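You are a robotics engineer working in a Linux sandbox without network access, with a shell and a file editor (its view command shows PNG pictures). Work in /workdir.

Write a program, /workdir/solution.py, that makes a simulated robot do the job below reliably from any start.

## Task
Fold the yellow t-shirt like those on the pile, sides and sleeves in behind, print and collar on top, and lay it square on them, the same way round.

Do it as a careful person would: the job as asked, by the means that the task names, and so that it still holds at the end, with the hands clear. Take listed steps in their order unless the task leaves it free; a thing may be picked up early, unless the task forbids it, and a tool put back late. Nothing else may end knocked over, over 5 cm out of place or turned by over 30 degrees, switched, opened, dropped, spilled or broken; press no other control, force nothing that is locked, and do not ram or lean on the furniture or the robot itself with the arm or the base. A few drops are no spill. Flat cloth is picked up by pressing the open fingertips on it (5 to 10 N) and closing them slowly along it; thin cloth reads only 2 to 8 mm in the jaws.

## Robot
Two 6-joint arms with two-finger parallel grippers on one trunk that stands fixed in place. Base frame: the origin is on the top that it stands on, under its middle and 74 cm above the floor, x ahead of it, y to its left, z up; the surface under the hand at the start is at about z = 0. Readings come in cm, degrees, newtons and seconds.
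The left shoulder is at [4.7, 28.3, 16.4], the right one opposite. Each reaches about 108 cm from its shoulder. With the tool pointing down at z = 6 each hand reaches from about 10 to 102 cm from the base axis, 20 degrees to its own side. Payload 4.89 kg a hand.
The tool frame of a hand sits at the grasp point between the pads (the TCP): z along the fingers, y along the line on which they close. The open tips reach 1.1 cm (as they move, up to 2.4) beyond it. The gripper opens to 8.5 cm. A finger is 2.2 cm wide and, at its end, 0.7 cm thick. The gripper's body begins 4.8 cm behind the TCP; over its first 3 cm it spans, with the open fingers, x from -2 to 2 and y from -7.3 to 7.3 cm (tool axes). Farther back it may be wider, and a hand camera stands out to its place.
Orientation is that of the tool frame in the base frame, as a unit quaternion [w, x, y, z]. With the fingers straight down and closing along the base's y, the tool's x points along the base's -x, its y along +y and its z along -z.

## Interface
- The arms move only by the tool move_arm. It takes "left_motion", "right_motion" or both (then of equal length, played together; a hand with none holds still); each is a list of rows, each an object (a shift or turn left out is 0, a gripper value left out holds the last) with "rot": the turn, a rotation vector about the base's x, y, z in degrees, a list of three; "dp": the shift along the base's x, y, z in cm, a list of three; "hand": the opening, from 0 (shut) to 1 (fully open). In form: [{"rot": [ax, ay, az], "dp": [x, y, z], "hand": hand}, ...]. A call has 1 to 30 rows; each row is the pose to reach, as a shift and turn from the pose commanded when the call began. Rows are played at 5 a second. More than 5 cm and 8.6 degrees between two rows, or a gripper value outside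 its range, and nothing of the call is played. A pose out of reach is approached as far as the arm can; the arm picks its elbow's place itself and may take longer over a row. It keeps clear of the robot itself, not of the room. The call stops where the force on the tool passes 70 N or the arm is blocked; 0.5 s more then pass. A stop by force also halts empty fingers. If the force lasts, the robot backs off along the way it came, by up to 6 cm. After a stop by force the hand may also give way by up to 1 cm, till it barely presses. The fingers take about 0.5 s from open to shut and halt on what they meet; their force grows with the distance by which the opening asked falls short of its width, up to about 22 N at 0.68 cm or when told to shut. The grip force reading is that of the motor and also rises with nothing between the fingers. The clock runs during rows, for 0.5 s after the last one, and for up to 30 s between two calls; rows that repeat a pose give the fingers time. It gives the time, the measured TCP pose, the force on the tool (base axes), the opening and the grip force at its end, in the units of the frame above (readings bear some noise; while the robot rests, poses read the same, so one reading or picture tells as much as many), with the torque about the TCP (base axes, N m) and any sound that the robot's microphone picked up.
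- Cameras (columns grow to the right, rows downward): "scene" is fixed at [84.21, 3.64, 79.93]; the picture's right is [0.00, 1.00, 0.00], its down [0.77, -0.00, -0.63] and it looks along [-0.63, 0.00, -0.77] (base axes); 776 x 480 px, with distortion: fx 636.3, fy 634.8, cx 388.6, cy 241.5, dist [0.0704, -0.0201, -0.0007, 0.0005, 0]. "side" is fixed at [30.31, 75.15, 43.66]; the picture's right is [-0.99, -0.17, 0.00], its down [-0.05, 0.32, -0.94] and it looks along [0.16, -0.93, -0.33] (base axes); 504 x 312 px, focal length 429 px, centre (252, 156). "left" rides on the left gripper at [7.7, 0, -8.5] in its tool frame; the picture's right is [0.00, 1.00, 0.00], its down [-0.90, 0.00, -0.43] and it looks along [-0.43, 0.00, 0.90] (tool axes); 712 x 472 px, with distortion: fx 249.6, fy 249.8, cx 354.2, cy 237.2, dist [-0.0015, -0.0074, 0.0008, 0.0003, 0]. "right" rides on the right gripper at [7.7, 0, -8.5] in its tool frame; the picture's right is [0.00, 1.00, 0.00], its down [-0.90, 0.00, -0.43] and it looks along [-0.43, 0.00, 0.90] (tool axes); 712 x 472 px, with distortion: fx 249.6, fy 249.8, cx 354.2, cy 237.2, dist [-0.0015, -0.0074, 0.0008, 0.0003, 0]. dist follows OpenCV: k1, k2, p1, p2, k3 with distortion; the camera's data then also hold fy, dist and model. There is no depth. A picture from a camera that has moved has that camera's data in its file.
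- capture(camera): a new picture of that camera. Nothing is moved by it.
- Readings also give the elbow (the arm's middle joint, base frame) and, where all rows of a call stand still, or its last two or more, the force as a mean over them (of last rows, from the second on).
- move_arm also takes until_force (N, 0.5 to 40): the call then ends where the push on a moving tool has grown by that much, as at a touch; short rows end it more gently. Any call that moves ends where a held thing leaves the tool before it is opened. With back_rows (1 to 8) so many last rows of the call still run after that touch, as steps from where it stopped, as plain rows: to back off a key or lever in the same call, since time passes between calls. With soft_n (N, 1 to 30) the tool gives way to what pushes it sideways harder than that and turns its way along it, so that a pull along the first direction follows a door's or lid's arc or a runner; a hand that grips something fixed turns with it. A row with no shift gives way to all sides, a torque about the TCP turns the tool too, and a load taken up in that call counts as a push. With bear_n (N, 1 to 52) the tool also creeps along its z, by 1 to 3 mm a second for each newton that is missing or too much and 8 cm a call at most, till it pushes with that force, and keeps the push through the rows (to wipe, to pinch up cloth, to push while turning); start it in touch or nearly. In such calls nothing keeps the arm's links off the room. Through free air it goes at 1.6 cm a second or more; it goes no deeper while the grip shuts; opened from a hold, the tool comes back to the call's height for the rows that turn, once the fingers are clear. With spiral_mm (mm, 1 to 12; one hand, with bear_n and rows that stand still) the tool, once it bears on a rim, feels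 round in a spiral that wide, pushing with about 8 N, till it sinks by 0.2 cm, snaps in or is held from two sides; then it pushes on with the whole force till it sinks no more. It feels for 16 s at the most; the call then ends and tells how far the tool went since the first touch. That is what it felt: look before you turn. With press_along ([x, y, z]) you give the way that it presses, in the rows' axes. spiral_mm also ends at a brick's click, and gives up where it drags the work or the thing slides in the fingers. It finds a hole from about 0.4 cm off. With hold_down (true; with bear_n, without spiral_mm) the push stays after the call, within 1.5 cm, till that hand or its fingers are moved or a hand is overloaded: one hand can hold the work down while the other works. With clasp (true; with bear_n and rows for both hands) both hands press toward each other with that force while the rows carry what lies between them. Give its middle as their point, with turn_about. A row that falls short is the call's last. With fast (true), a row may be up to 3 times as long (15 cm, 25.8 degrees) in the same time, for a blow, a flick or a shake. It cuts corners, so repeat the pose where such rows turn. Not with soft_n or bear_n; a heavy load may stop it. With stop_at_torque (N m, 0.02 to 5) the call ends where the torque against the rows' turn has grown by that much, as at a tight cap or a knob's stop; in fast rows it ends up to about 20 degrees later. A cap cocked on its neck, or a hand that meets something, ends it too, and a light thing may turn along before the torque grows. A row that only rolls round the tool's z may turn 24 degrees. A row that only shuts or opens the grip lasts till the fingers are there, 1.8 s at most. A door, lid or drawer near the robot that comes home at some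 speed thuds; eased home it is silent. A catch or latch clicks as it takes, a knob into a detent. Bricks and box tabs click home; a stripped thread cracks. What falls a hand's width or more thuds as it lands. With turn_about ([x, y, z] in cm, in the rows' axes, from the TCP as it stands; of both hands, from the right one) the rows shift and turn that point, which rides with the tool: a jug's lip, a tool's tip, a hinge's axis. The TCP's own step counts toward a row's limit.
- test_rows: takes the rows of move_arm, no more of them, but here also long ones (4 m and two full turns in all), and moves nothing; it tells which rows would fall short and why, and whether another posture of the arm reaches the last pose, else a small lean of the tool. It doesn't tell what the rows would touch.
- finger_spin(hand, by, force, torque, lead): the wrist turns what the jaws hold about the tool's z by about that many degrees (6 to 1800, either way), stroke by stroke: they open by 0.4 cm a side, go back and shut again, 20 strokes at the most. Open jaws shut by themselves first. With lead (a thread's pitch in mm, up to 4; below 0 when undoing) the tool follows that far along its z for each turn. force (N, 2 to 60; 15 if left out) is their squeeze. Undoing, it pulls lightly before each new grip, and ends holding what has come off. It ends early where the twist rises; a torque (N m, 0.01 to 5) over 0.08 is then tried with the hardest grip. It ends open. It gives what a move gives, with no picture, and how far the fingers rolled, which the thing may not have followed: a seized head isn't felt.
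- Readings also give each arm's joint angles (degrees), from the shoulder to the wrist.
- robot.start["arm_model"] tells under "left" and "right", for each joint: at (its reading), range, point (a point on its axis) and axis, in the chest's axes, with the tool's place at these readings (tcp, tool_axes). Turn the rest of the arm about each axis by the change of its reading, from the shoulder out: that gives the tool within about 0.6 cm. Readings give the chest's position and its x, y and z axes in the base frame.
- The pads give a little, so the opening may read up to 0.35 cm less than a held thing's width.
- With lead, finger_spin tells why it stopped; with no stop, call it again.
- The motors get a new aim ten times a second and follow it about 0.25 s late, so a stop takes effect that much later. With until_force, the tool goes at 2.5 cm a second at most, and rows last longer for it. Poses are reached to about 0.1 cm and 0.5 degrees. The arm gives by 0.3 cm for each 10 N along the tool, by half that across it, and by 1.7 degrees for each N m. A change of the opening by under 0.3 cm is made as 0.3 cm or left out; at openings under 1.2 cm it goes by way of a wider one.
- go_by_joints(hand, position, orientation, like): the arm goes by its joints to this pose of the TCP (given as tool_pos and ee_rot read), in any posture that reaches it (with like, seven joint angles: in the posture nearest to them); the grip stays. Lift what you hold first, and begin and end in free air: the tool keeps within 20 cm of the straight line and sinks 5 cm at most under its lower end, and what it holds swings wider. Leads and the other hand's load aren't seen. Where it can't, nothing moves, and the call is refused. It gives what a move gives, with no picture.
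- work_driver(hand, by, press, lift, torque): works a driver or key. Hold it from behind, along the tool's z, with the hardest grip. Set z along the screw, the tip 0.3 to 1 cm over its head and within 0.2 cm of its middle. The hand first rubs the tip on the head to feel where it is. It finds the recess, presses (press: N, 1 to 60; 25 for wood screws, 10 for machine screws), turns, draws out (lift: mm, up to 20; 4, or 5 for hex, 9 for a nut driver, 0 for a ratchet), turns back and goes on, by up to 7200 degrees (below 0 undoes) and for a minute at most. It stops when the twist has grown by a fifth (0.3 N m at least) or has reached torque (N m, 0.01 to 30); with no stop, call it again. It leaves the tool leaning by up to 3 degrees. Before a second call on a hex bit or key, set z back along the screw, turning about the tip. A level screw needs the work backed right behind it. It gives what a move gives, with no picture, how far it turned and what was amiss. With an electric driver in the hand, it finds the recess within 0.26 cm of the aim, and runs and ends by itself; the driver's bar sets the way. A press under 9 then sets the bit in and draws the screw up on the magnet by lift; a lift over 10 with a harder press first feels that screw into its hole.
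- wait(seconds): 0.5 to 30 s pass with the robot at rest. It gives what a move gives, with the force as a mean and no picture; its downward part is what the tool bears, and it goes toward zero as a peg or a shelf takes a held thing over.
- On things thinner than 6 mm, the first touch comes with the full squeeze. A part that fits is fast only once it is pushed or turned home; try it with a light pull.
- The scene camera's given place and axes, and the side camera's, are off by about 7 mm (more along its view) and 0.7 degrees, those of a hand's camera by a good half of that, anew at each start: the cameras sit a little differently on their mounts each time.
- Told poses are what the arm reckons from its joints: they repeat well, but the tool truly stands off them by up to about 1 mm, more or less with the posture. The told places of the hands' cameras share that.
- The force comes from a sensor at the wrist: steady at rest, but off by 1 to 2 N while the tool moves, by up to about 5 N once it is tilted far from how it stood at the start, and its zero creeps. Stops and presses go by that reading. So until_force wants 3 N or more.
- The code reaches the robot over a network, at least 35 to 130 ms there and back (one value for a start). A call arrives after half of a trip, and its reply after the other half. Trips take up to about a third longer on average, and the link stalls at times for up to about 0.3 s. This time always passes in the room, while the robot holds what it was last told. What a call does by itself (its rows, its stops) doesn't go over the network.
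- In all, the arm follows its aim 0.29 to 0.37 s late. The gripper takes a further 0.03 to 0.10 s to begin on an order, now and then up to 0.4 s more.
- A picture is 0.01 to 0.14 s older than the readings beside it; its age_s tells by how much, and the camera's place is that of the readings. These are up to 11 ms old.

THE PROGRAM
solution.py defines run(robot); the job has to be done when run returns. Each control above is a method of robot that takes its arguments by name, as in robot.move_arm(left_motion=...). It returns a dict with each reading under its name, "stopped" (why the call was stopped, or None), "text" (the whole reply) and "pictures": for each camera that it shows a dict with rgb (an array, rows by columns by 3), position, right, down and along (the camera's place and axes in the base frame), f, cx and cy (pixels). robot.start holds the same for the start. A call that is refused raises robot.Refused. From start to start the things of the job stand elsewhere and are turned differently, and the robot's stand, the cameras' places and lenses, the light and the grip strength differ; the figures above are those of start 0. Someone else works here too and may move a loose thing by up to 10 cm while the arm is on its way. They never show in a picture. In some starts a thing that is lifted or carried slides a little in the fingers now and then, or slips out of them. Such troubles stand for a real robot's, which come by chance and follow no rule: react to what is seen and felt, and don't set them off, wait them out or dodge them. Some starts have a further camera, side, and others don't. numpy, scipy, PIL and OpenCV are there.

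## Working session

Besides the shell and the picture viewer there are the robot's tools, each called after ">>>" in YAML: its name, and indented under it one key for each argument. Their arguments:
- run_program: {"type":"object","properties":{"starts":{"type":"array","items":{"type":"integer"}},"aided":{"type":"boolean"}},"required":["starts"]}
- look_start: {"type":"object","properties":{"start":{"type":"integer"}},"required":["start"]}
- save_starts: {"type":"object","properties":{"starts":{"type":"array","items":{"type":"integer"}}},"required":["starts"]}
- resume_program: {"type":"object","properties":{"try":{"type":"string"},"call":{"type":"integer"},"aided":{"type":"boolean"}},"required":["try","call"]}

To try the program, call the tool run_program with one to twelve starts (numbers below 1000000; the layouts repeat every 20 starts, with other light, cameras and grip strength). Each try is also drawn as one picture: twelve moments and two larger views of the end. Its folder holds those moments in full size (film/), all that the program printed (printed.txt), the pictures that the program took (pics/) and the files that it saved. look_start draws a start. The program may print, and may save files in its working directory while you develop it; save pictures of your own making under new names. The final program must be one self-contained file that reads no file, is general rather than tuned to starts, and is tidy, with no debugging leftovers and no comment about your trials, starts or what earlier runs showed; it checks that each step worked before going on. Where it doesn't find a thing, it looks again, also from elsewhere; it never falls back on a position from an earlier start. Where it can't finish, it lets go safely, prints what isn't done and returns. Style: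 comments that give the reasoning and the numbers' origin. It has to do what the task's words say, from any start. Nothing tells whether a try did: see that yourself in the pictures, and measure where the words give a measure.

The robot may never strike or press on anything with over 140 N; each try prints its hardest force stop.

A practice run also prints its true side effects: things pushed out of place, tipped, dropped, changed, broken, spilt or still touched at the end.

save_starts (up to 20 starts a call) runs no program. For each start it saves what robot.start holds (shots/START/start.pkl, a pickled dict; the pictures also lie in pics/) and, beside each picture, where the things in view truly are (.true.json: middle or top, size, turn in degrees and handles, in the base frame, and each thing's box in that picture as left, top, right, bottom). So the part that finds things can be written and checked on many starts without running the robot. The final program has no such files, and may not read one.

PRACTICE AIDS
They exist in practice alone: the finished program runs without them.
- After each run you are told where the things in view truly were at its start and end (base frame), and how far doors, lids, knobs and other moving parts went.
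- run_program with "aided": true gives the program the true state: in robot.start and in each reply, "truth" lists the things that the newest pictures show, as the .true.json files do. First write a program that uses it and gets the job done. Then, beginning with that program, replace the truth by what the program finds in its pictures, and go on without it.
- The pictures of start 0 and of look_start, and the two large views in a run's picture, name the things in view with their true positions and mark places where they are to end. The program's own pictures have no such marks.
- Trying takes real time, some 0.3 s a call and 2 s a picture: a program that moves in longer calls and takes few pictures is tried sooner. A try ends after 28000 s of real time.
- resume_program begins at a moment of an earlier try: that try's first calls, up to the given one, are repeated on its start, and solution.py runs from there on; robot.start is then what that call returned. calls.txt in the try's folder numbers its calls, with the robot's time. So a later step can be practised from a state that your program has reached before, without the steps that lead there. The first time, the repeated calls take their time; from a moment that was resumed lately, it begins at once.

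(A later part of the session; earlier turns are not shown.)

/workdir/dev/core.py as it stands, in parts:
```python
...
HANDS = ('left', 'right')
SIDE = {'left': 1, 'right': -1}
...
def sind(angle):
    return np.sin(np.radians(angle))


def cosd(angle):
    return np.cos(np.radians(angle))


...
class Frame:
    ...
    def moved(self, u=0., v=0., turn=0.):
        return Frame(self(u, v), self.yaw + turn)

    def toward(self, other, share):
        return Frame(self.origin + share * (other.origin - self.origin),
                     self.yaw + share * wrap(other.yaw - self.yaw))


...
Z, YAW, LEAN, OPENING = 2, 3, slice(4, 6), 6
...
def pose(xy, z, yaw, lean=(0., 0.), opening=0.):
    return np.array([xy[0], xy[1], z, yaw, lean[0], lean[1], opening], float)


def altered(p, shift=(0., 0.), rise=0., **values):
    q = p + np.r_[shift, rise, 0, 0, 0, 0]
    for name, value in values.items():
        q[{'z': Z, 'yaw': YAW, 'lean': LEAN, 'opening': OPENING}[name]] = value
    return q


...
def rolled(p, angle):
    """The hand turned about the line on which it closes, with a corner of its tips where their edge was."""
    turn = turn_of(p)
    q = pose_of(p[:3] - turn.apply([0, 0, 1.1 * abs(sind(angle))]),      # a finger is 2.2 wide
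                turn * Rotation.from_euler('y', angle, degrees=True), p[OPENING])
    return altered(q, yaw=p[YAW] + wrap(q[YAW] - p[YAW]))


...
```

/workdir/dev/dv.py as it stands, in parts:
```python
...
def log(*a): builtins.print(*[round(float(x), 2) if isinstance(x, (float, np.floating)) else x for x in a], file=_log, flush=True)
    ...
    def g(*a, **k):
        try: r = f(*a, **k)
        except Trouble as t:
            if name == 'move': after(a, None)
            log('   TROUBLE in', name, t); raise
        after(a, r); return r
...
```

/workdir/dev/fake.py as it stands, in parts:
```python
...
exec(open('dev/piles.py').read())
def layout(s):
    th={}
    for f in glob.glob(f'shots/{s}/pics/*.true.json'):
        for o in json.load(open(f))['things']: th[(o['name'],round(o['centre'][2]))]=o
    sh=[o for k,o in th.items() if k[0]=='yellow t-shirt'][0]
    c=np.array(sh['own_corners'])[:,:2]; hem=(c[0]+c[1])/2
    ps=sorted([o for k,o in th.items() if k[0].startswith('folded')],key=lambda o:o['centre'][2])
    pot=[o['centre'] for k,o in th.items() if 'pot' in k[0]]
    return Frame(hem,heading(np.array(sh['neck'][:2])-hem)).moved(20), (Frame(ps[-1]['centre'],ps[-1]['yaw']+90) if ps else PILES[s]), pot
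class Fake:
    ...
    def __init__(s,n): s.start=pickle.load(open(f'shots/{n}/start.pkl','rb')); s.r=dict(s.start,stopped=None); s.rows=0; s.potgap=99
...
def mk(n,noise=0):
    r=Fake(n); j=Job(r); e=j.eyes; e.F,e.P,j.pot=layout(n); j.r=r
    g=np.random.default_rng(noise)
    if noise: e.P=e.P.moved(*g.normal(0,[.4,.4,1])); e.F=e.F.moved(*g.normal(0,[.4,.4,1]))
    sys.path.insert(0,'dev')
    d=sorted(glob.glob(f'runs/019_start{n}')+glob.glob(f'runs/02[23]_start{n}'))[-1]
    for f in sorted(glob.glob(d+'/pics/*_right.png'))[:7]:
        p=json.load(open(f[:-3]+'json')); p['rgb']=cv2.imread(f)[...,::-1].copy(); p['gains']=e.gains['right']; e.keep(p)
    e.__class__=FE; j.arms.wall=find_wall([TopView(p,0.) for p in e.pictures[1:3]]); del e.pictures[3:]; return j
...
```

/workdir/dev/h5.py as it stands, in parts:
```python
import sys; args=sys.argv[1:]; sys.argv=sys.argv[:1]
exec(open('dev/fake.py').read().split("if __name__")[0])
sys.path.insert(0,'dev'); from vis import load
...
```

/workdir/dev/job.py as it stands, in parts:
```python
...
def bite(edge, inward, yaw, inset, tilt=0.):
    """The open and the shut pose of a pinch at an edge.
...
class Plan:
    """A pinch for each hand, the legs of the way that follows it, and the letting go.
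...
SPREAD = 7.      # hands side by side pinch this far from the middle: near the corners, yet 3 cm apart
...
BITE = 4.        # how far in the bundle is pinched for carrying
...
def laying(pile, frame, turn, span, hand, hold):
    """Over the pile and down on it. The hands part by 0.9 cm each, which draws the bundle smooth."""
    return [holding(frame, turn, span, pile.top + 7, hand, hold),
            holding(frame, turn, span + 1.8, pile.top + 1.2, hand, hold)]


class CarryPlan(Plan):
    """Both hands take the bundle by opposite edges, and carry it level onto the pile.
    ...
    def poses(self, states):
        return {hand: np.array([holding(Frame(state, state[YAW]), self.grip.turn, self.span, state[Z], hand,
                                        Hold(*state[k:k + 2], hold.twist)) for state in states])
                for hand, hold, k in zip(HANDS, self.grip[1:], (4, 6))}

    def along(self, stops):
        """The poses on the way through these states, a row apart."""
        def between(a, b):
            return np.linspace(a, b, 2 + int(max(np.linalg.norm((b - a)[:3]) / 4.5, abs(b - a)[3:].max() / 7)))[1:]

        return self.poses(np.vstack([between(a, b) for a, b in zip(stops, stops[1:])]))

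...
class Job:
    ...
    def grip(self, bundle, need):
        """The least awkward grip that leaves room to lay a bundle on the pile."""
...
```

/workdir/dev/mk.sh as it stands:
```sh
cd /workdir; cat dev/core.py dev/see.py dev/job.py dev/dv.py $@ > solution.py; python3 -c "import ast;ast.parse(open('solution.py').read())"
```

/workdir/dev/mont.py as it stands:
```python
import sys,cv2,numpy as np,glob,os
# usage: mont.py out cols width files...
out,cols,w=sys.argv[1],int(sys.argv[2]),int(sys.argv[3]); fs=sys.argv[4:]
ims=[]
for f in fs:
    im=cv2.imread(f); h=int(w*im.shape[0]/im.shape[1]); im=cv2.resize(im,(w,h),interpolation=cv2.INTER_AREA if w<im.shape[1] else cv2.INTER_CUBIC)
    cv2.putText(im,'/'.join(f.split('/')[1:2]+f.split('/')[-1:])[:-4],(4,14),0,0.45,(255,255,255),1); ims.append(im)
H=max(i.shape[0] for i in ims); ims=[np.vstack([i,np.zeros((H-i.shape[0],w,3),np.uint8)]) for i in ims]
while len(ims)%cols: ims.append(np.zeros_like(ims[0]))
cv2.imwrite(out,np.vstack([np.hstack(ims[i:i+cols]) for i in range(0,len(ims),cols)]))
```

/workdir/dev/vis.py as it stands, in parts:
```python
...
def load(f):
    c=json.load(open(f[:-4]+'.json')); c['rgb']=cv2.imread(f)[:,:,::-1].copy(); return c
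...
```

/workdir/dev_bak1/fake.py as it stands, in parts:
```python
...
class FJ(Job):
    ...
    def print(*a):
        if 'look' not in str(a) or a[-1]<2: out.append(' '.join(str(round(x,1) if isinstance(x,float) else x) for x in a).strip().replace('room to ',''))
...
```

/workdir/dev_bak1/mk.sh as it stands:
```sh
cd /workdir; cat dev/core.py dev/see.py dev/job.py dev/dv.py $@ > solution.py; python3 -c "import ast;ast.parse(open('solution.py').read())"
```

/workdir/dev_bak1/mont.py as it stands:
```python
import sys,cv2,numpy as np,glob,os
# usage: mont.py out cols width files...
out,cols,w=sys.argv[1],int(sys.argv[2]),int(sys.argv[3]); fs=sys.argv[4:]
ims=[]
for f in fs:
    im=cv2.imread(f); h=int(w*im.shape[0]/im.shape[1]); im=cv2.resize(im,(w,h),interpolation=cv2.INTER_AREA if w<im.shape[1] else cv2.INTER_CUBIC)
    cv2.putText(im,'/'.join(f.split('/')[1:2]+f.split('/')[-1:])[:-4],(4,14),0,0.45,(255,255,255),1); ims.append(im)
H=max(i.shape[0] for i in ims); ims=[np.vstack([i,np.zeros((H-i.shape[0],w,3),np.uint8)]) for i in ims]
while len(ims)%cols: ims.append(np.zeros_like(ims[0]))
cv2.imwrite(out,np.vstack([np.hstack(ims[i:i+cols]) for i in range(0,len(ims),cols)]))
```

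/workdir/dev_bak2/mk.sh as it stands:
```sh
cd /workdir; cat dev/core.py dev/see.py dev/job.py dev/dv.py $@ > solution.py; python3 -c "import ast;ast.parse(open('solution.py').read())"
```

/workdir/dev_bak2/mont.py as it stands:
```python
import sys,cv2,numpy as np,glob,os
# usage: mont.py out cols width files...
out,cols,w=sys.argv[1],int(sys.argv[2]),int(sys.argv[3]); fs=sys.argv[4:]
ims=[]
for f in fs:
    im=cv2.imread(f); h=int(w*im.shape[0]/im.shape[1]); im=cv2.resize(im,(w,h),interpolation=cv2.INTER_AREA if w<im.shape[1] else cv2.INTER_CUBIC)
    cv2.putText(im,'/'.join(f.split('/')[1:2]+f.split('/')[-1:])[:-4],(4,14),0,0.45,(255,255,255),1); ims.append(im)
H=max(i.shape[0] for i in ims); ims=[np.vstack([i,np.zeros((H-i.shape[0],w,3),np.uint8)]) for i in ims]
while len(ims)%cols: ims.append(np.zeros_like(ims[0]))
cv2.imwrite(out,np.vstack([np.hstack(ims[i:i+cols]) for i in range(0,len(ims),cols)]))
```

```bash
cd /workdir; d=runs/034_start403/pics; e=runs/034_start400/pics; ls $e | grep png | tail -11 | tr '\n' ' '; python3 dev/mont.py pics/m.png 3 620 $d/107_right.png $d/109_right.png $d/111_right.png $d/134_left.png $d/135_right.png $(ls $e/*_left.png | tail -1) ; ls runs/034_start403/film
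```

```text
085_right.png 091_right.png 093_right.png 096_right.png 101_right.png 104_right.png 109_left.png 110_right.png 118_left.png 119_right.png 125_right.png 00_0s.png
01_12s.png
02_44s.png
03_56s.png
04_74s.png
05_90s.png
06_112s.png
07_132s.png
08_156s.png
09_175s.png
10_205s.png
11_217s.png
```

View /workdir/pics/m.png

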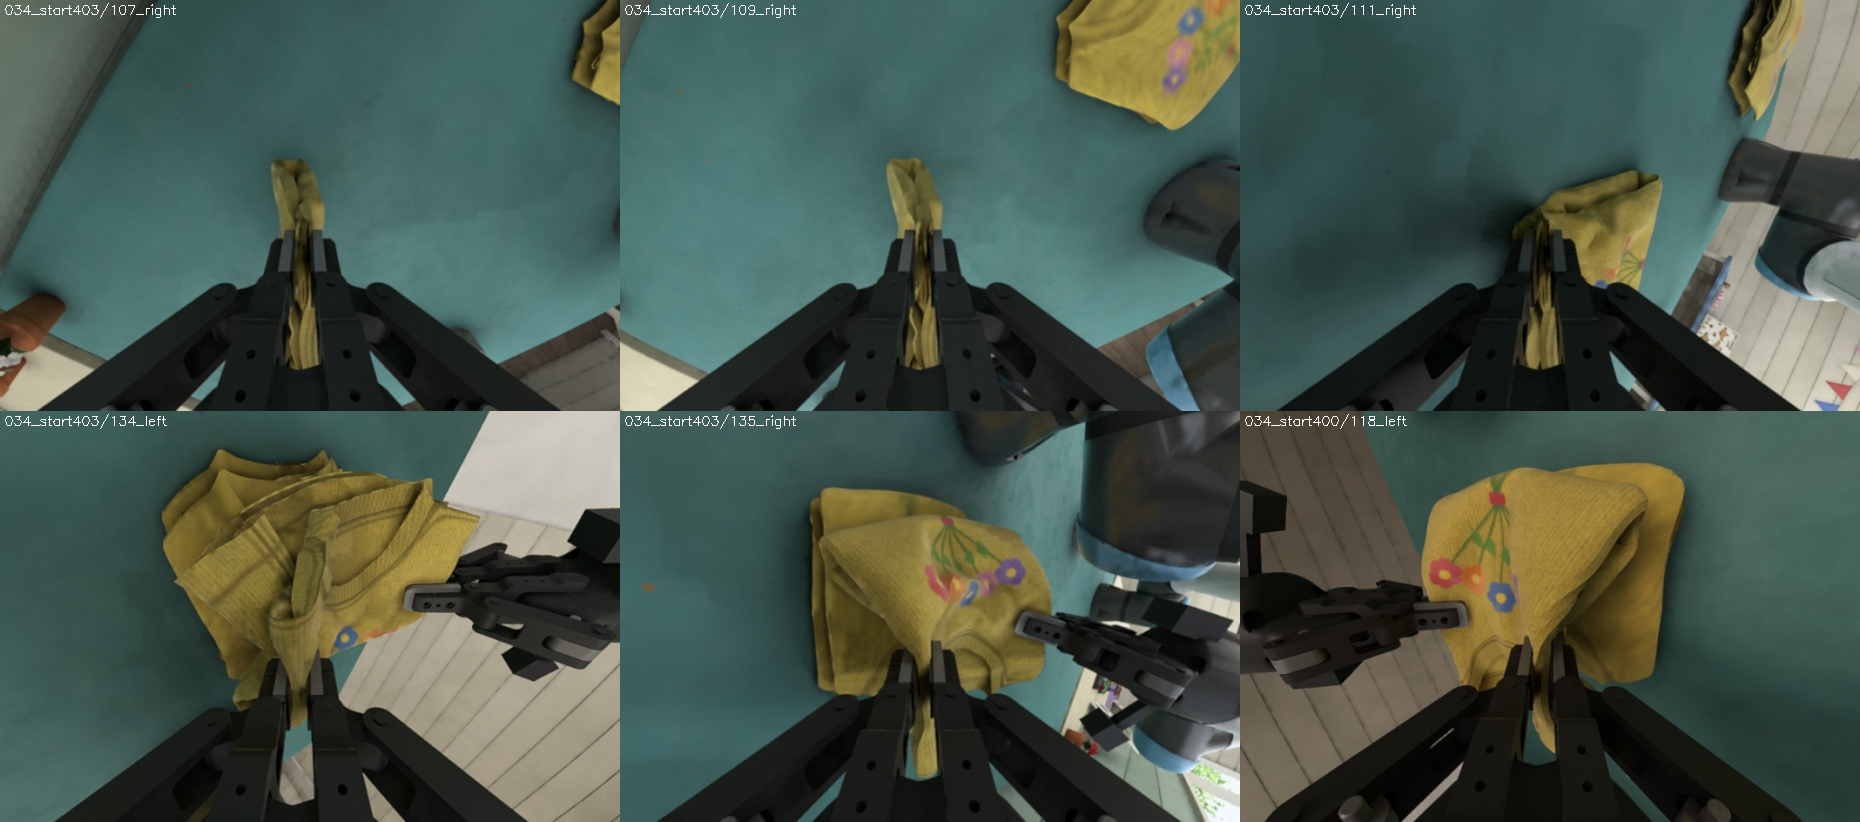

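```bash
cd /workdir; grep -l "def setup" dev/*.py | tail; ls -t dev | head -20; tail -30 $(grep -l "def setup" dev/*.py | xargs ls -t | head -1); ls runs | sed 's/_start.*//' | uniq -c | tr '\n' ' '
```

```text
k9.py
k8.py
fin.py
fake.py
job.py
see.py
h5.py
core.py
k7.py
k6.py
k5.py
k4.py
k2.py
k3.py
k1.py
h4.py
h3.py
h2.py
h1.py
dv.py
      1 002       1 003       1 004       3 005       8 007       1 008      10 009      12 010      12 011      12 012       1 013      12 014      12 015      12 016      12 017      12 018      12 019       1 020       1 021       3 022      12 023       1 024       1 025       3 026      12 027      12 028      12 029      12 030      12 034 tail: error reading 'dev': Is a directory
```

```bash
cd /workdir; for r in 014 015 016 017 018; do f=$(ls -d runs/${r}_* | head -1); echo "== $f"; grep -n -i "variant\|VAR\b\|OPT\b" $f/solution.py | head -8; done; sed -n '/^VAR/,+25p' runs/018_start0/solution.py | head -60
```

```text
== runs/014_start0
327:def variant(robot):
479:    V = dict(BASE, **VARS[variant(robot)]); print(VARS[variant(robot)]); s = V.get('first', 1)
== runs/015_start0
328:def variant(robot):
491:    V = dict(BASE, **VARS[variant(robot)]); print(VARS[variant(robot)]); s = 1
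== runs/016_start0
328:def variant(robot):
514:    V = dict(BASE, **VARS[variant(robot)]); print(VARS[variant(robot)]); s = 1
== runs/017_start0
328:def variant(robot):
517:    V = dict(BASE, **VARS[variant(robot)]); print(VARS[variant(robot)]); s = 1
== runs/018_start0
328:def variant(robot):
528:    A = Arms(robot); F = true_shirt(A); V = VARS[variant(robot)]; print(V)
VARS = [dict(spot=s, force=f) for f in (4, 8) for s in 'ABCDEF']
def drag(A, F, G, V):
    spots = SPOTS[V['spot']]; at = lambda Fr, h, z: pose(Fr(*spots[h][:2]), z, Fr.yaw + spots[h][2], opening=JAWS)
    goals = {h: at(F, h, 3) for h in spots}
    if len(goals) == 1: goals['left'] = pose((30, 35), 22, 0)
    A.travel(goals); A.move({h: at(F, h, -0.5) for h in spots}, step=2)
    A.move({h: [at(F, h, -0.9)] * 5 for h in spots}, bear_n=V['force'], press_along=[0, 0, -1])
    c0, c1 = F(20, 0), G(20, 0)
    A.move({h: [at(Frame(c0 + t * (c1 - c0), F.yaw + t * wrap(G.yaw - F.yaw)).moved(-20), h, A.now(h)[2]) for t in np.linspace(0, 1, 15)[1:]] for h in spots}, bear_n=V['force'], press_along=[0, 0, -1])
    for k in range(3):
        try: A.move({h: altered(A.now(h), z=HOVER) for h in spots}); break
        except Trouble as e: print(e)
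    A.travel({'right': pose(G(24, 0), 32, G.yaw, -10 * G.u, JAWS), 'left': pose(G(15, 32), 25, 0)}); A.picture('right'); report(A, G)
def main(robot):
    A = Arms(robot); F = true_shirt(A); V = VARS[variant(robot)]; print(V)
    drag(A, F, F.moved(7, 10), V); F = true_shirt(A)
    drag(A, F, F.moved(20, 0, -35).moved(-20), V); F = true_shirt(A)
    drag(A, F, Frame((17, 3), 0), V)
```

```bash
cd /workdir; sed -n '328,334p' runs/018_start0/solution.py; for r in 015 016 017; do echo "== $r"; sed -n '/^BASE/,/^def /p' runs/${r}_start0/solution.py | head -24 | cut -c1-260; done
```

```text
def variant(robot):
    xs = [61.69, 53.41, 51.82, 57.56, 66.81, 59.53, 50.09, 56.32, 60.01, 49.88, 65.88, 64.84]
    return int(np.argmin([abs(x - robot.start['left_tool_pos'][0]) for x in xs]))
def run(robot):
    t0 = time.time()
    try: main(robot)
    except Exception: print(traceback.format_exc()[-700:])
== 015
BASE = dict(ins=2.7, sins=2.9, vf=9.0, h=0.9, sh=0.5, tilt=40, loop=1.0, sloop=1.8, uh=2.5, zend=1.3, hins=3.0, hv=6.5, hu=33.5, hh=0.8, htilt=30,
            ptilt=30, pins=4.5, un=2.8, uf=15.8, dl=0, over=2, dz=-0.5, lz=1.2, ltilt0=15, ltilt=40, um=10, spread=0, ch=5, cins=4, ctilt=30, ctilt2=45)

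import itertools
def plan_room(A, plan):
BASE.update(kins=3.8, ku=3.5, force=4, ev=6.7, eins=4, etilt=20, over=2, end=0, spread=0, spread2=0.8, lz=1.2, dz=-0.5, lt0=0, ltilt=40, back=4.5, seq='S2', last='end', vf=8.7)
VARS = [dict(force=2, eins=4, etilt=20), dict(force=4, eins=3, etilt=20), dict(force=7, eins=5, etilt=20, spread=0.5), dict(force=3, eins=4, etilt=0), dict(force=3, eins=4, etilt=35, ltilt=50), dict(force=1, eins=5, etilt=35, ltilt=30, over=4),
        dict(seq='S3', force=2), dict(seq='S3', force=4, eins=3, etilt=35), dict(seq='S3', last='flat', force=3), dict(seq='S3', last='flat', force=3, cins=3, ctilt=20, um=12), dict(seq='S3', last='flat', force=3, cins=4.5, ctilt=40, um=11, spread=0.5, spread2
def main(robot):
== 016
BASE = dict(ins=2.7, sins=2.9, vf=9.0, h=0.9, sh=0.5, tilt=40, loop=1.0, sloop=1.8, uh=2.5, zend=1.3, hins=3.0, hv=6.5, hu=33.5, hh=0.8, htilt=30,
            ptilt=30, pins=4.5, un=2.8, uf=15.8, dl=0, over=2, dz=-0.5, lz=1.2, ltilt0=15, ltilt=40, um=10, spread=0, ch=5, cins=4, ctilt=30, ctilt2=45)

import itertools
def plan_room(A, plan):
BASE.update(kins=3.8, ku=3.5, force=4, ev=6.7, eins=4, etilt=20, over=2, end=0, spread=0, spread2=0.8, lz=1.2, dz=-0.5, lt0=0, ltilt=40, back=4.5, seq='S2', last='end', vf=8.7)

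def foldedge_plan(B, G, top, V, cap, ls, rs):
BASE.update(force=8, kins=4.3, ku=4)
VARS = [dict(eins=4.5, etilt=20), dict(eins=5.5, etilt=20, force=6), dict(eins=4.5, etilt=35, force=11), dict(last='fold', eins=3.5, etilt=20), dict(last='fold', eins=4.5, etilt=35, force=6), dict(last='fold', eins=3.5, etilt=35, over=4, spread=0.5),
        dict(seq='S3', eins=4.5), dict(seq='S3', kins=5, last='flat', cins=3.5, ctilt=30, um=10.5, spread=-0.5, spread2=0.5), dict(seq='S3', last='flat'), dict(seq='S3', last='flat', cins=3, ctilt=20, um=12), dict(seq='S3', last='flat', kins=5, cins=4.5, ctilt
def main(robot):
== 017
BASE = dict(ins=2.7, sins=2.9, vf=9.0, h=0.9, sh=0.5, tilt=40, loop=1.0, sloop=1.8, uh=2.5, zend=1.3, hins=3.0, hv=6.5, hu=33.5, hh=0.8, htilt=30,
            ptilt=30, pins=4.5, un=2.8, uf=15.8, dl=0, over=2, dz=-0.5, lz=1.2, ltilt0=15, ltilt=40, um=10, spread=0, ch=5, cins=4, ctilt=30, ctilt2=45)

import itertools
def plan_room(A, plan):
BASE.update(kins=3.8, ku=3.5, force=4, ev=6.7, eins=4, etilt=20, over=2, end=0, spread=0, spread2=0.8, lz=1.2, dz=-0.5, lt0=0, ltilt=40, back=4.5, seq='S2', last='end', vf=8.7)

def foldedge_plan(B, G, top, V, cap, ls, rs):
BASE.update(force=8, kins=4.3, ku=4)
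VARS = [dict(eins=5.5, etilt=20, ev=7.3), dict(eins=6.3, etilt=20), dict(eins=5.5, etilt=10, ev=7.3), dict(eins=5.5, etilt=30), dict(eins=5.5, etilt=20, hu=34.5), dict(eins=5.5, etilt=30, hu=32.5, ev=7.3), dict(eins=6.3, etilt=0, ev=7),
        dict(seq='S3', kins=5, last='flat', cins=3.5, ctilt=30, um=10.5, spread=-0.5, spread2=0.5), dict(seq='S3', last='flat'), dict(seq='S3', last='flat', cins=3, ctilt=20, um=12), dict(seq='S3', last='flat', kins=4.5, cins=4.5, ctilt=40, um=11, spread=0.5, 
def main(robot):
```

```bash
cd /workdir; cat > dev/mkvar.py <<'E'
import sys,pickle
# usage: mkvar.py file-with-VARS  -> appends the key table
src=open(sys.argv[1]).read(); g={}; exec(src.split('#--')[0],g)
keys={n:[round(x,2) for x in pickle.load(open(f'shots/{n}/start.pkl','rb'))['left_tool_pos']] for n in g['VARS']}
open('/tmp/var.py','w').write(src+f'''
KEYS={keys}
def setup(robot):
    n=min(KEYS,key=lambda n:np.linalg.norm(np.array(KEYS[n])-robot.start['left_tool_pos'])); V.update(VARS[n]); log('VARIANT',n,VARS[n])
''')
print(list(keys))
E
cat > dev/v1.py <<'E'
V=dict(t0=25,t1=25,inset=6.5,off=0,hold=1.2,over=0)
VARS={3:dict(t0=10,t1=25,off=2.5),303:dict(t0=6,t1=20,hold=0),323:dict(t0=14,t1=30,over=1.5),343:dict(inset=5.7,off=1.5,hold=0.5),
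      6:dict(t0=10,t1=25,hold=0),306:dict(t0=6,t1=20,over=1.5),326:dict(t0=14,t1=30,off=2.5),346:dict(t0=10,t1=10,off=4,hold=2.5),
      19:dict(t0=10,t1=35,off=2.5),319:dict(t0=3,t1=25,hold=0),339:dict(t0=8,t1=25,inset=7.4,over=1.5),0:dict(t0=8,t1=25,inset=5.7,off=4,hold=2.5)}
#--
_flip=flip_plan
def flip_plan(bundle, length):
    inset = V['inset']
    fold = bundle.moved(length / 2, turn=180)
    bites = {hand: bite(fold(-0.6, SIDE[hand] * SPREAD), fold.u, fold.yaw - SIDE[hand] * 90, inset, V['t0']) for hand in HANDS}
    bites = {hand: (w, altered(s, z=0.95*sind(V['t1']), lean=fold.u*V['t1'])) for hand,(w,s) in bites.items()}
    hang = length + 0.6 - 0.75 * inset
    lift, across, lay = {}, {}, {}
    for hand, (_, shut) in bites.items():
        lift[hand] = [pose(shut[:2] + 0.6 * hang * (1 - cosd(a)) * fold.u, shut[Z] + (hang + 3 - shut[Z]) * sind(a),
                           shut[YAW], shut[LEAN] * (1 - a / 90)) for a in np.linspace(0, 90, 11)[1:]]
        lay[hand] = [pose(fold((hang + 2) * sind(a) - 2, SIDE[hand] * SPREAD), 1.2 + (hang - 1.7) * cosd(a),
                          shut[YAW], -40 * a / 90 * fold.u) for a in np.linspace(0, 90, 17)]
        across[hand] = [altered(lay[hand][0], z=hang + 3)]
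    return Plan(bites, [lift, across, lay], thickness=0.4, step=3., back=4.5)
def holding(frame, turn, span, z, hand, hold):
    frame = frame.moved(0 if turn else V['hold'], turn=turn)
    return rolled(pose(frame(0, SIDE[hand] * (span / 2 - BITE + 0.2)), z, frame.yaw + hold.twist,
                       -SIDE[hand] * hold.inward * frame.v), hold.roll)
def _init(self, frame, bundle, pile, grip):
        self.grip, self.span = grip, bundle.length if grip.turn else bundle.width
        goal = frame.toward(pile.frame, 1)
        self.ends = [np.r_[frame.origin, pile.top + 7, frame.yaw, 40, grip.left.roll, 40, grip.right.roll],
                     np.r_[goal(-V['off'],0), pile.top + 7, goal.yaw, grip.left[:2], grip.right[:2]]]
        edges = frame.moved(0 if grip.turn else V['hold'], turn=grip.turn)
        holds = dict(zip(HANDS, grip[1:]))
        bites = {hand: [rolled(p, hold.roll) for p in bite(edges(0, SIDE[hand] * self.span / 2), -SIDE[hand] * edges.v,
                                                           edges.yaw + hold.twist, BITE, 35)]
                 for hand, hold in holds.items()}
        lay = {hand: laying(pile, goal, grip.turn, self.span, hand, hold)[1:] for hand, hold in holds.items()}
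        if V['over']: lay = {hand: [altered(l[0],V['over']*goal.u,0.8)]+l for hand,l in lay.items()}
        Plan.__init__(self, bites, [self.poses(self.ends[:1]), self.along(self.ends), lay], thickness=0.3, step=2.5, upright=False)
CarryPlan.__init__=_init
E
python3 dev/mkvar.py dev/v1.py; sh dev/mk.sh /tmp/var.py; cat > dev/fakev.py <<'E'
import sys; args=sys.argv[1:]
src=open('dev/fake.py').read().replace("def layout(s):","exec(open('/tmp/var.py').read()); log=print\ndef layout(s):").replace("r=Fake(n); j=Job(r)","r=Fake(n); V.update(BASEV); setup(r); n%=20; j=Job(r)").replace("def layout(s):","BASEV=dict(V)\ndef layout(s):")
exec(src)
E
OMP_NUM_THREADS=1 python3 dev/fakev.py 3 303 323 343 19 0
```

```text
[3, 303, 323, 343, 6, 306, 326, 346, 19, 319, 339, 0]
VARIANT 3 {'t0': 10, 't1': 25, 'off': 2.5}
3 [32.8 -5.9] 2 | slide3 [39. -6.] -6 | 2.5 | 1.9 | 0.7 | slide2 [42. -6.] -137 | 2.4 | grip 0 (30, -8, 180) (40, 8, 0) | 0.0 | pot 18 rows 783 cpu 8
VARIANT 303 {'t0': 6, 't1': 20, 'hold': 0}
303 [32.8 -5.9] 2 | slide3 [39. -3.] 2 | 3.4 | 2.4 | 0.9 | slide2 [42. -3.] -137 | 2.4 | grip 0 (30, -16, 180) (40, 8, 0) | 0.7 | pot 17 rows 782 cpu 11
VARIANT 323 {'t0': 14, 't1': 30, 'over': 1.5}
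323 [32.8 -5.9] 2 | slide3 [39. -3.] 2 | 3.5 | 2.4 | 0.9 | slide2 [42. -3.] -137 | 2.4 | grip 0 (30, -8, 180) (40, 8, 0) | 0.5 | pot 17 rows 782 cpu 14
VARIANT 343 {'inset': 5.7, 'off': 1.5, 'hold': 0.5}
343 [32.8 -5.9] 2 | slide3 [39. -3.] 2 | 3.5 | 2.4 | slide1 [36. -3.] 2 | 2.3 | slide2 [39. -3.] -153 | 2.4 | grip 0 (30, -16, 180) (40, 0, 0) | 0.4 | pot 15 rows 847 cpu 16
VARIANT 19 {'t0': 10, 't1': 35, 'off': 2.5}
19 [43.2 -3.5] -9 | 6.1 | 5.8 | 2.4 | slide2 [51. -6.] -143 | 2.4 | grip 0 (40, 0, 0) (40, 0, 0) | 6.8 | pot 99 rows 705 cpu 3
VARIANT 0 {'t0': 8, 't1': 25, 'inset': 5.7, 'off': 4, 'hold': 2.5}
0 [39.1  5.6] 12 | 3.2 | 2.6 | 2.4 | slide2 [48.  9.] 152 | 2.4 | grip 0 (40, 0, 0) (40, 0, 0) | 2.9 | pot 20 rows 707 cpu 3
```

```bash
cd /workdir; cat >> dev/v1.py <<'E'
def laying(pile, frame, turn, span, hand, hold):
    return [holding(frame.moved(-V['off']), turn, span, pile.top + 7, hand, hold),
            holding(frame, turn, span + 1.8, pile.top + 1.2, hand, hold)]
E
python3 dev/mkvar.py dev/v1.py; sh dev/mk.sh /tmp/var.py; OMP_NUM_THREADS=1 python3 dev/fakev.py 3 343
```

```text
[3, 303, 323, 343, 6, 306, 326, 346, 19, 319, 339, 0]
VARIANT 3 {'t0': 10, 't1': 25, 'off': 2.5}
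3 [32.8 -5.9] 2 | slide3 [39. -6.] -6 | 2.5 | 1.9 | 0.7 | slide2 [42. -6.] -137 | 2.4 | grip 0 (40, -16, 180) (30, 8, 0) | 0.5 | pot 18 rows 784 cpu 11
VARIANT 343 {'inset': 5.7, 'off': 1.5, 'hold': 0.5}
343 [32.8 -5.9] 2 | slide3 [39. -3.] 2 | 3.5 | 2.4 | slide1 [36. -3.] 2 | 2.3 | slide2 [39. -3.] -153 | 2.4 | grip 0 (30, -16, 180) (40, 0, 0) | 0.4 | pot 15 rows 847 cpu 18
```

>>> run_program:
  starts: [3,303,323,343,6,306,326,346,19,319,339,0]
  aided: true

```text
start 3: the program ran to its end; ended at 213 s after 115 calls; force stops 0; side effects: none; picture: runs/035_start3/film.png
truly, at the start (base frame, cm): yellow t-shirt middle [33.3, -5.9, 0.2], its own corners (two of the hem, then the upper outer ends) [[13.4, -21.8, 0.2], [12.2, 8.3, 0.3], [42.4, 17.5, 0.3], [44.3, -28.5, 0.3]], the middle of its top edge [51.3, -5.1, 0.2], 100% lying open; silk primula pot middle [64.0, 47.8, 6.5], turned -90.0 degrees; folded yellow t-shirt middle [33.2, -44.9, 3.0], turned -63.0 degrees; folded yellow t-shirt middle [34.0, -45.1, 1.0], turned -66.0 degrees
truly, at the end (base frame, cm): yellow t-shirt middle [32.6, -45.6, 5.6], its own corners (two of the hem, then the upper outer ends) [[38.5, -37.7, 5.2], [42.8, -45.1, 4.7], [34.9, -43.0, 5.9], [35.8, -46.3, 4.6]], the middle of its top edge [41.0, -41.9, 4.5], 26% lying open; folded yellow t-shirt middle [33.2, -44.9, 3.0], turned -63.0 degrees; folded yellow t-shirt middle [34.0, -45.1, 1.0], turned -66.0 degrees
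The shirt lies folded on the pile.

start 303: the program ran to its end; ended at 243 s after 124 calls; force stops 0; side effects: none; picture: runs/035_start303/film.png
truly, at the start (base frame, cm): yellow t-shirt middle [33.3, -5.9, 0.2], its own corners (two of the hem, then the upper outer ends) [[13.4, -21.8, 0.2], [12.2, 8.3, 0.3], [42.4, 17.5, 0.3], [44.3, -28.5, 0.3]], the middle of its top edge [51.3, -5.1, 0.2], 100% lying open; folded yellow t-shirt middle [33.2, -44.9, 3.0], turned -63.0 degrees; silk primula pot middle [64.0, 47.8, 6.5], turned -90.0 degrees; folded yellow t-shirt middle [34.0, -45.1, 1.0], turned -66.0 degrees
truly, at the end (base frame, cm): yellow t-shirt middle [32.7, -45.2, 5.6], its own corners (two of the hem, then the upper outer ends) [[37.7, -36.9, 4.9], [43.3, -46.0, 6.0], [32.2, -41.6, 5.3], [36.3, -45.5, 4.7]], the middle of its top edge [40.6, -41.7, 6.0], 26% lying open; folded yellow t-shirt middle [33.2, -44.9, 3.0], turned -63.0 degrees; folded yellow t-shirt middle [34.0, -45.1, 1.0], turned -66.0 degrees; silk primula pot middle [64.0, 47.8, 6.5], turned -90.0 degrees
The shirt lies folded on the pile.

start 323: the program ran to its end; ended at 247 s after 122 calls; force stops 0; side effects: none; picture: runs/035_start323/film.png
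truly, at the start (base frame, cm): yellow t-shirt middle [33.3, -5.9, 0.2], its own corners (two of the hem, then the upper outer ends) [[13.4, -21.8, 0.2], [12.2, 8.3, 0.3], [42.4, 17.5, 0.3], [44.3, -28.5, 0.3]], the middle of its top edge [51.3, -5.1, 0.2], 100% lying open; silk primula pot middle [64.0, 47.8, 6.5], turned -90.0 degrees; folded yellow t-shirt middle [33.2, -44.9, 3.0], turned -63.0 degrees; folded yellow t-shirt middle [34.0, -45.1, 1.0], turned -66.0 degrees
truly, at the end (base frame, cm): yellow t-shirt middle [33.1, -45.3, 5.5], its own corners (two of the hem, then the upper outer ends) [[38.7, -38.2, 5.2], [41.4, -45.1, 5.0], [32.8, -42.3, 5.7], [36.5, -47.4, 5.1]], the middle of its top edge [41.5, -41.3, 4.6], 26% lying open; folded yellow t-shirt middle [33.2, -44.9, 3.0], turned -63.0 degrees; folded yellow t-shirt middle [34.0, -45.1, 1.0], turned -66.0 degrees; silk primula pot middle [64.0, 47.8, 6.5], turned -90.0 degrees
The shirt lies folded on the pile.

start 343: the program ran to its end; ended at 225 s after 115 calls; force stops 0; side effects: none; picture: runs/035_start343/film.png
truly, at the start (base frame, cm): yellow t-shirt middle [33.3, -5.9, 0.2], its own corners (two of the hem, then the upper outer ends) [[13.4, -21.8, 0.2], [12.2, 8.3, 0.3], [42.4, 17.5, 0.3], [44.3, -28.5, 0.3]], the middle of its top edge [51.3, -5.1, 0.2], 100% lying open; silk primula pot middle [64.0, 47.8, 6.5], turned -90.0 degrees; folded yellow t-shirt middle [33.2, -44.9, 3.0], turned -63.0 degrees; folded yellow t-shirt middle [34.0, -45.1, 1.0], turned -66.0 degrees
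truly, at the end (base frame, cm): yellow t-shirt middle [32.3, -45.4, 5.5], its own corners (two of the hem, then the upper outer ends) [[39.0, -38.1, 4.9], [42.1, -45.0, 4.9], [31.2, -40.5, 5.9], [35.8, -47.2, 5.6]], the middle of its top edge [40.8, -42.2, 4.8], 25% lying open; folded yellow t-shirt middle [33.2, -44.9, 3.0], turned -63.0 degrees; folded yellow t-shirt middle [34.0, -45.1, 1.0], turned -66.0 degrees; silk primula pot middle [64.0, 47.8, 6.5], turned -90.0 degrees
The shirt lies folded on the pile.

start 6: the program ran to its end; ended at 301 s after 126 calls; force stops 0; side effects: none; picture: runs/035_start6/film.png
truly, at the start (base frame, cm): yellow t-shirt middle [28.9, 3.7, 0.2], its own corners (two of the hem, then the upper outer ends) [[7.2, 17.0, 0.2], [35.1, 28.3, 0.3], [54.0, 3.0, 0.3], [11.4, -14.4, 0.3]], the middle of its top edge [35.7, -13.0, 0.2], 100% lying open; silk primula pot middle [82.6, 13.3, 6.5], turned -135.0 degrees
truly, at the end (base frame, cm): yellow t-shirt middle [-9.5, -20.6, 5.6], its own corners (two of the hem, then the upper outer ends) [[-0.1, -23.7, 4.4], [-9.6, -30.9, 4.7], [-5.4, -20.6, 5.4], [-9.5, -24.2, 4.8]], the middle of its top edge [-4.8, -28.1, 4.4], 26% lying open; folded yellow t-shirt middle [-8.8, -21.0, 3.0], turned -145.0 degrees; folded yellow t-shirt middle [-9.1, -21.7, 1.0], turned -148.0 degrees
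The shirt lies folded on the pile.

start 306: the program ran to its end; ended at 284 s after 128 calls; force stops 0; side effects: none; picture: runs/035_start306/film.png
truly, at the start (base frame, cm): yellow t-shirt middle [28.9, 3.7, 0.2], its own corners (two of the hem, then the upper outer ends) [[7.2, 17.0, 0.2], [35.1, 28.3, 0.3], [54.0, 3.0, 0.3], [11.4, -14.4, 0.3]], the middle of its top edge [35.7, -13.0, 0.2], 100% lying open; silk primula pot middle [82.6, 13.3, 6.5], turned -135.0 degrees
truly, at the end (base frame, cm): yellow t-shirt middle [-9.0, -21.0, 5.6], its own corners (two of the hem, then the upper outer ends) [[0.7, -25.2, 4.8], [-8.2, -31.1, 4.8], [-4.7, -19.9, 5.8], [-9.7, -25.0, 5.7]], the middle of its top edge [-4.0, -28.7, 5.4], 26% lying open; folded yellow t-shirt middle [-8.8, -21.0, 3.0], turned -145.0 degrees; folded yellow t-shirt middle [-9.1, -21.7, 1.0], turned -148.0 degrees
The shirt lies folded on the pile.

start 326: the program ran to its end; ended at 295 s after 127 calls; force stops 0; side effects: none; picture: runs/035_start326/film.png
truly, at the start (base frame, cm): yellow t-shirt middle [28.9, 3.7, 0.2], its own corners (two of the hem, then the upper outer ends) [[7.2, 17.0, 0.2], [35.1, 28.3, 0.3], [54.0, 3.0, 0.3], [11.4, -14.4, 0.3]], the middle of its top edge [35.7, -13.0, 0.2], 100% lying open; silk primula pot middle [82.6, 13.3, 6.5], turned -135.0 degrees; silk primula pot middle [101.1, 31.9, 6.5], turned -135.0 degrees
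truly, at the end (base frame, cm): yellow t-shirt middle [-9.2, -20.0, 5.6], its own corners (two of the hem, then the upper outer ends) [[-1.0, -21.8, 4.2], [-8.9, -28.6, 4.2], [-5.5, -19.6, 5.9], [-10.3, -22.1, 5.4]], the middle of its top edge [-4.2, -27.9, 4.2], 26% lying open; folded yellow t-shirt middle [-8.8, -21.0, 3.0], turned -145.0 degrees; folded yellow t-shirt middle [-9.1, -21.7, 1.0], turned -148.0 degrees
The shirt lies folded on the pile.

start 346: the program ran to its end; ended at 281 s after 126 calls; force stops 0; side effects: none; picture: runs/035_start346/film.png
truly, at the start (base frame, cm): yellow t-shirt middle [28.9, 3.7, 0.2], its own corners (two of the hem, then the upper outer ends) [[7.2, 17.0, 0.2], [35.1, 28.3, 0.3], [54.0, 3.0, 0.3], [11.4, -14.4, 0.3]], the middle of its top edge [35.7, -13.0, 0.2], 100% lying open; silk primula pot middle [82.6, 13.3, 6.5], turned -135.0 degrees; silk primula pot middle [101.1, 31.9, 6.5], turned -135.0 degrees
truly, at the end (base frame, cm): yellow t-shirt middle [-9.2, -20.0, 5.7], its own corners (two of the hem, then the upper outer ends) [[-2.0, -25.4, 4.7], [-8.2, -29.5, 4.8], [-5.8, -19.6, 5.3], [-11.0, -22.5, 4.7]], the middle of its top edge [-4.1, -28.2, 4.5], 26% lying open; folded yellow t-shirt middle [-8.8, -21.0, 3.0], turned -145.0 degrees; folded yellow t-shirt middle [-9.1, -21.7, 1.0], turned -148.0 degrees
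The shirt lies folded on the pile.

start 19: the program ran to its end; ended at 173 s after 102 calls; force stops 0; side effects: none; picture: runs/035_start19/film.png
truly, at the start (base frame, cm): yellow t-shirt middle [43.7, -3.6, 0.2], its own corners (two of the hem, then the upper outer ends) [[21.1, -15.3, 0.2], [25.8, 14.5, 0.3], [57.2, 17.6, 0.3], [50.1, -27.9, 0.3]], the middle of its top edge [61.5, -6.4, 0.2], 100% lying open; folded yellow t-shirt middle [51.0, -43.9, 3.0], turned -61.0 degrees; folded yellow t-shirt middle [51.7, -44.1, 1.0], turned -64.0 degrees
truly, at the end (base frame, cm): yellow t-shirt middle [50.4, -44.3, 5.7], its own corners (two of the hem, then the upper outer ends) [[55.5, -37.5, 4.2], [59.8, -43.5, 5.1], [49.9, -39.8, 5.9], [53.1, -45.5, 4.9]], the middle of its top edge [58.2, -40.3, 5.0], 25% lying open; folded yellow t-shirt middle [51.0, -43.9, 3.0], turned -61.0 degrees; folded yellow t-shirt middle [51.7, -44.1, 1.0], turned -64.0 degrees
The shirt lies folded on the pile.

start 319: the program ran to its end; ended at 175 s after 103 calls; force stops 0; side effects: none; picture: runs/035_start319/film.png
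truly, at the start (base frame, cm): yellow t-shirt middle [43.7, -3.6, 0.2], its own corners (two of the hem, then the upper outer ends) [[21.1, -15.3, 0.2], [25.8, 14.5, 0.3], [57.2, 17.6, 0.3], [50.1, -27.9, 0.3]], the middle of its top edge [61.5, -6.4, 0.2], 100% lying open; folded yellow t-shirt middle [51.0, -43.9, 3.0], turned -61.0 degrees; folded yellow t-shirt middle [51.7, -44.1, 1.0], turned -64.0 degrees; silk primula pot middle [74.0, 47.8, 6.5], turned -90.0 degrees
truly, at the end (base frame, cm): yellow t-shirt middle [50.6, -44.3, 5.6], its own corners (two of the hem, then the upper outer ends) [[56.0, -34.3, 4.7], [59.4, -43.3, 5.5], [51.0, -41.3, 5.7], [54.6, -44.9, 4.8]], the middle of its top edge [58.3, -40.1, 5.4], 26% lying open; folded yellow t-shirt middle [51.0, -43.9, 3.0], turned -61.0 degrees; folded yellow t-shirt middle [51.7, -44.1, 1.0], turned -64.0 degrees
The shirt lies folded on the pile.

start 339: the program ran to its end; ended at 181 s after 103 calls; force stops 0; side effects: none; picture: runs/035_start339/film.png
truly, at the start (base frame, cm): yellow t-shirt middle [43.7, -3.6, 0.2], its own corners (two of the hem, then the upper outer ends) [[21.1, -15.3, 0.2], [25.8, 14.5, 0.3], [57.2, 17.6, 0.3], [50.1, -27.9, 0.3]], the middle of its top edge [61.5, -6.4, 0.2], 100% lying open; folded yellow t-shirt middle [51.0, -43.9, 3.0], turned -61.0 degrees; folded yellow t-shirt middle [51.7, -44.1, 1.0], turned -64.0 degrees; silk primula pot middle [74.0, 47.8, 6.5], turned -90.0 degrees
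truly, at the end (base frame, cm): yellow t-shirt middle [50.9, -44.1, 5.6], its own corners (two of the hem, then the upper outer ends) [[55.7, -36.8, 5.8], [59.9, -42.0, 5.7], [49.4, -39.7, 5.8], [54.4, -46.2, 5.0]], the middle of its top edge [59.0, -40.4, 6.0], 24% lying open; folded yellow t-shirt middle [51.0, -43.9, 3.0], turned -61.0 degrees; folded yellow t-shirt middle [51.7, -44.1, 1.0], turned -64.0 degrees
The shirt lies folded on the pile.

start 0: the program ran to its end; ended at 173 s after 102 calls; force stops 0; side effects: none; picture: runs/035_start0/film.png
truly, at the start (base frame, cm): yellow t-shirt middle [39.6, 5.7, 0.2], its own corners (two of the hem, then the upper outer ends) [[22.8, -13.4, 0.2], [16.3, 16.0, 0.3], [44.5, 30.4, 0.3], [54.4, -14.6, 0.3]], the middle of its top edge [57.2, 9.6, 0.2], 100% lying open; folded yellow t-shirt middle [42.8, -33.2, 3.0], turned -118.0 degrees; folded yellow t-shirt middle [42.5, -34.0, 1.0], turned -121.0 degrees; silk primula pot middle [74.0, 52.8, 6.5], turned -90.0 degrees
truly, at the end (base frame, cm): yellow t-shirt middle [41.6, -32.8, 5.6], its own corners (two of the hem, then the upper outer ends) [[51.4, -33.2, 5.0], [46.9, -41.3, 4.6], [44.8, -29.6, 6.3], [42.1, -36.8, 5.6]], the middle of its top edge [49.6, -38.4, 4.4], 26% lying open; folded yellow t-shirt middle [42.8, -33.2, 3.0], turned -118.0 degrees; folded yellow t-shirt middle [42.5, -34.0, 1.0], turned -121.0 degrees
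The shirt lies folded on the pile.
```

```bash
cd /workdir; python3 dev/k9.py 035 3 303 323 343 6 306; cp pics/m.png pics/m1.png; python3 dev/k9.py 035 326 346 19 319 339 0; for n in 3 303 323 343 6 306 326 346 19 319 339 0; do f=runs/035_start$n/log.txt; echo $(grep VARIANT $f) $(grep -E "SEE (folded|turned|shirt_on)" $f | tail -3 | sed 's/.*\] //' | cut -d' ' -f2,3 | tr '\n' '|') $(grep -E "VETO|POOR|PUT|MOVED" $f); done
```

```text
VARIANT 3 {'t0': 10, 't1': 25, 'off': 2.5} 19.92 17.23|17.82 16.99|17.6 17.38|
VARIANT 303 {'t0': 6, 't1': 20, 'hold': 0} 17.59 17.76|17.58 17.74|17.0 18.12| VETO 0.55
VARIANT 323 {'t0': 14, 't1': 30, 'over': 1.5} 18.07 17.23|18.08 17.17|17.4 17.36| VETO 0.49
VARIANT 343 {'inset': 5.7, 'off': 1.5, 'hold': 0.5} 19.55 16.43|17.91 16.8|17.56 16.02|
VARIANT 6 {'t0': 10, 't1': 25, 'hold': 0} 19.74 18.03|17.7 17.92|16.84 18.49|
VARIANT 306 {'t0': 6, 't1': 20, 'over': 1.5} 19.52 17.6|18.02 17.19|17.58 17.86|
VARIANT 326 {'t0': 14, 't1': 30, 'off': 2.5} 19.87 18.17|17.86 17.71|17.43 18.19|
VARIANT 346 {'t0': 10, 't1': 10, 'off': 4, 'hold': 2.5} 19.71 17.49|18.19 17.61|17.67 17.92|
VARIANT 19 {'t0': 10, 't1': 35, 'off': 2.5} 20.09 16.92|17.25 16.9|17.12 17.27|
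VARIANT 319 {'t0': 3, 't1': 25, 'hold': 0} 19.47 18.02|17.87 17.55|17.25 18.07|
VARIANT 339 {'t0': 8, 't1': 25, 'inset': 7.4, 'over': 1.5} 20.31 16.92|17.4 16.73|17.35 16.99|
VARIANT 0 {'t0': 8, 't1': 25, 'inset': 5.7, 'off': 4, 'hold': 2.5} 19.54 17.73|18.2 17.24|17.89 17.23|
```

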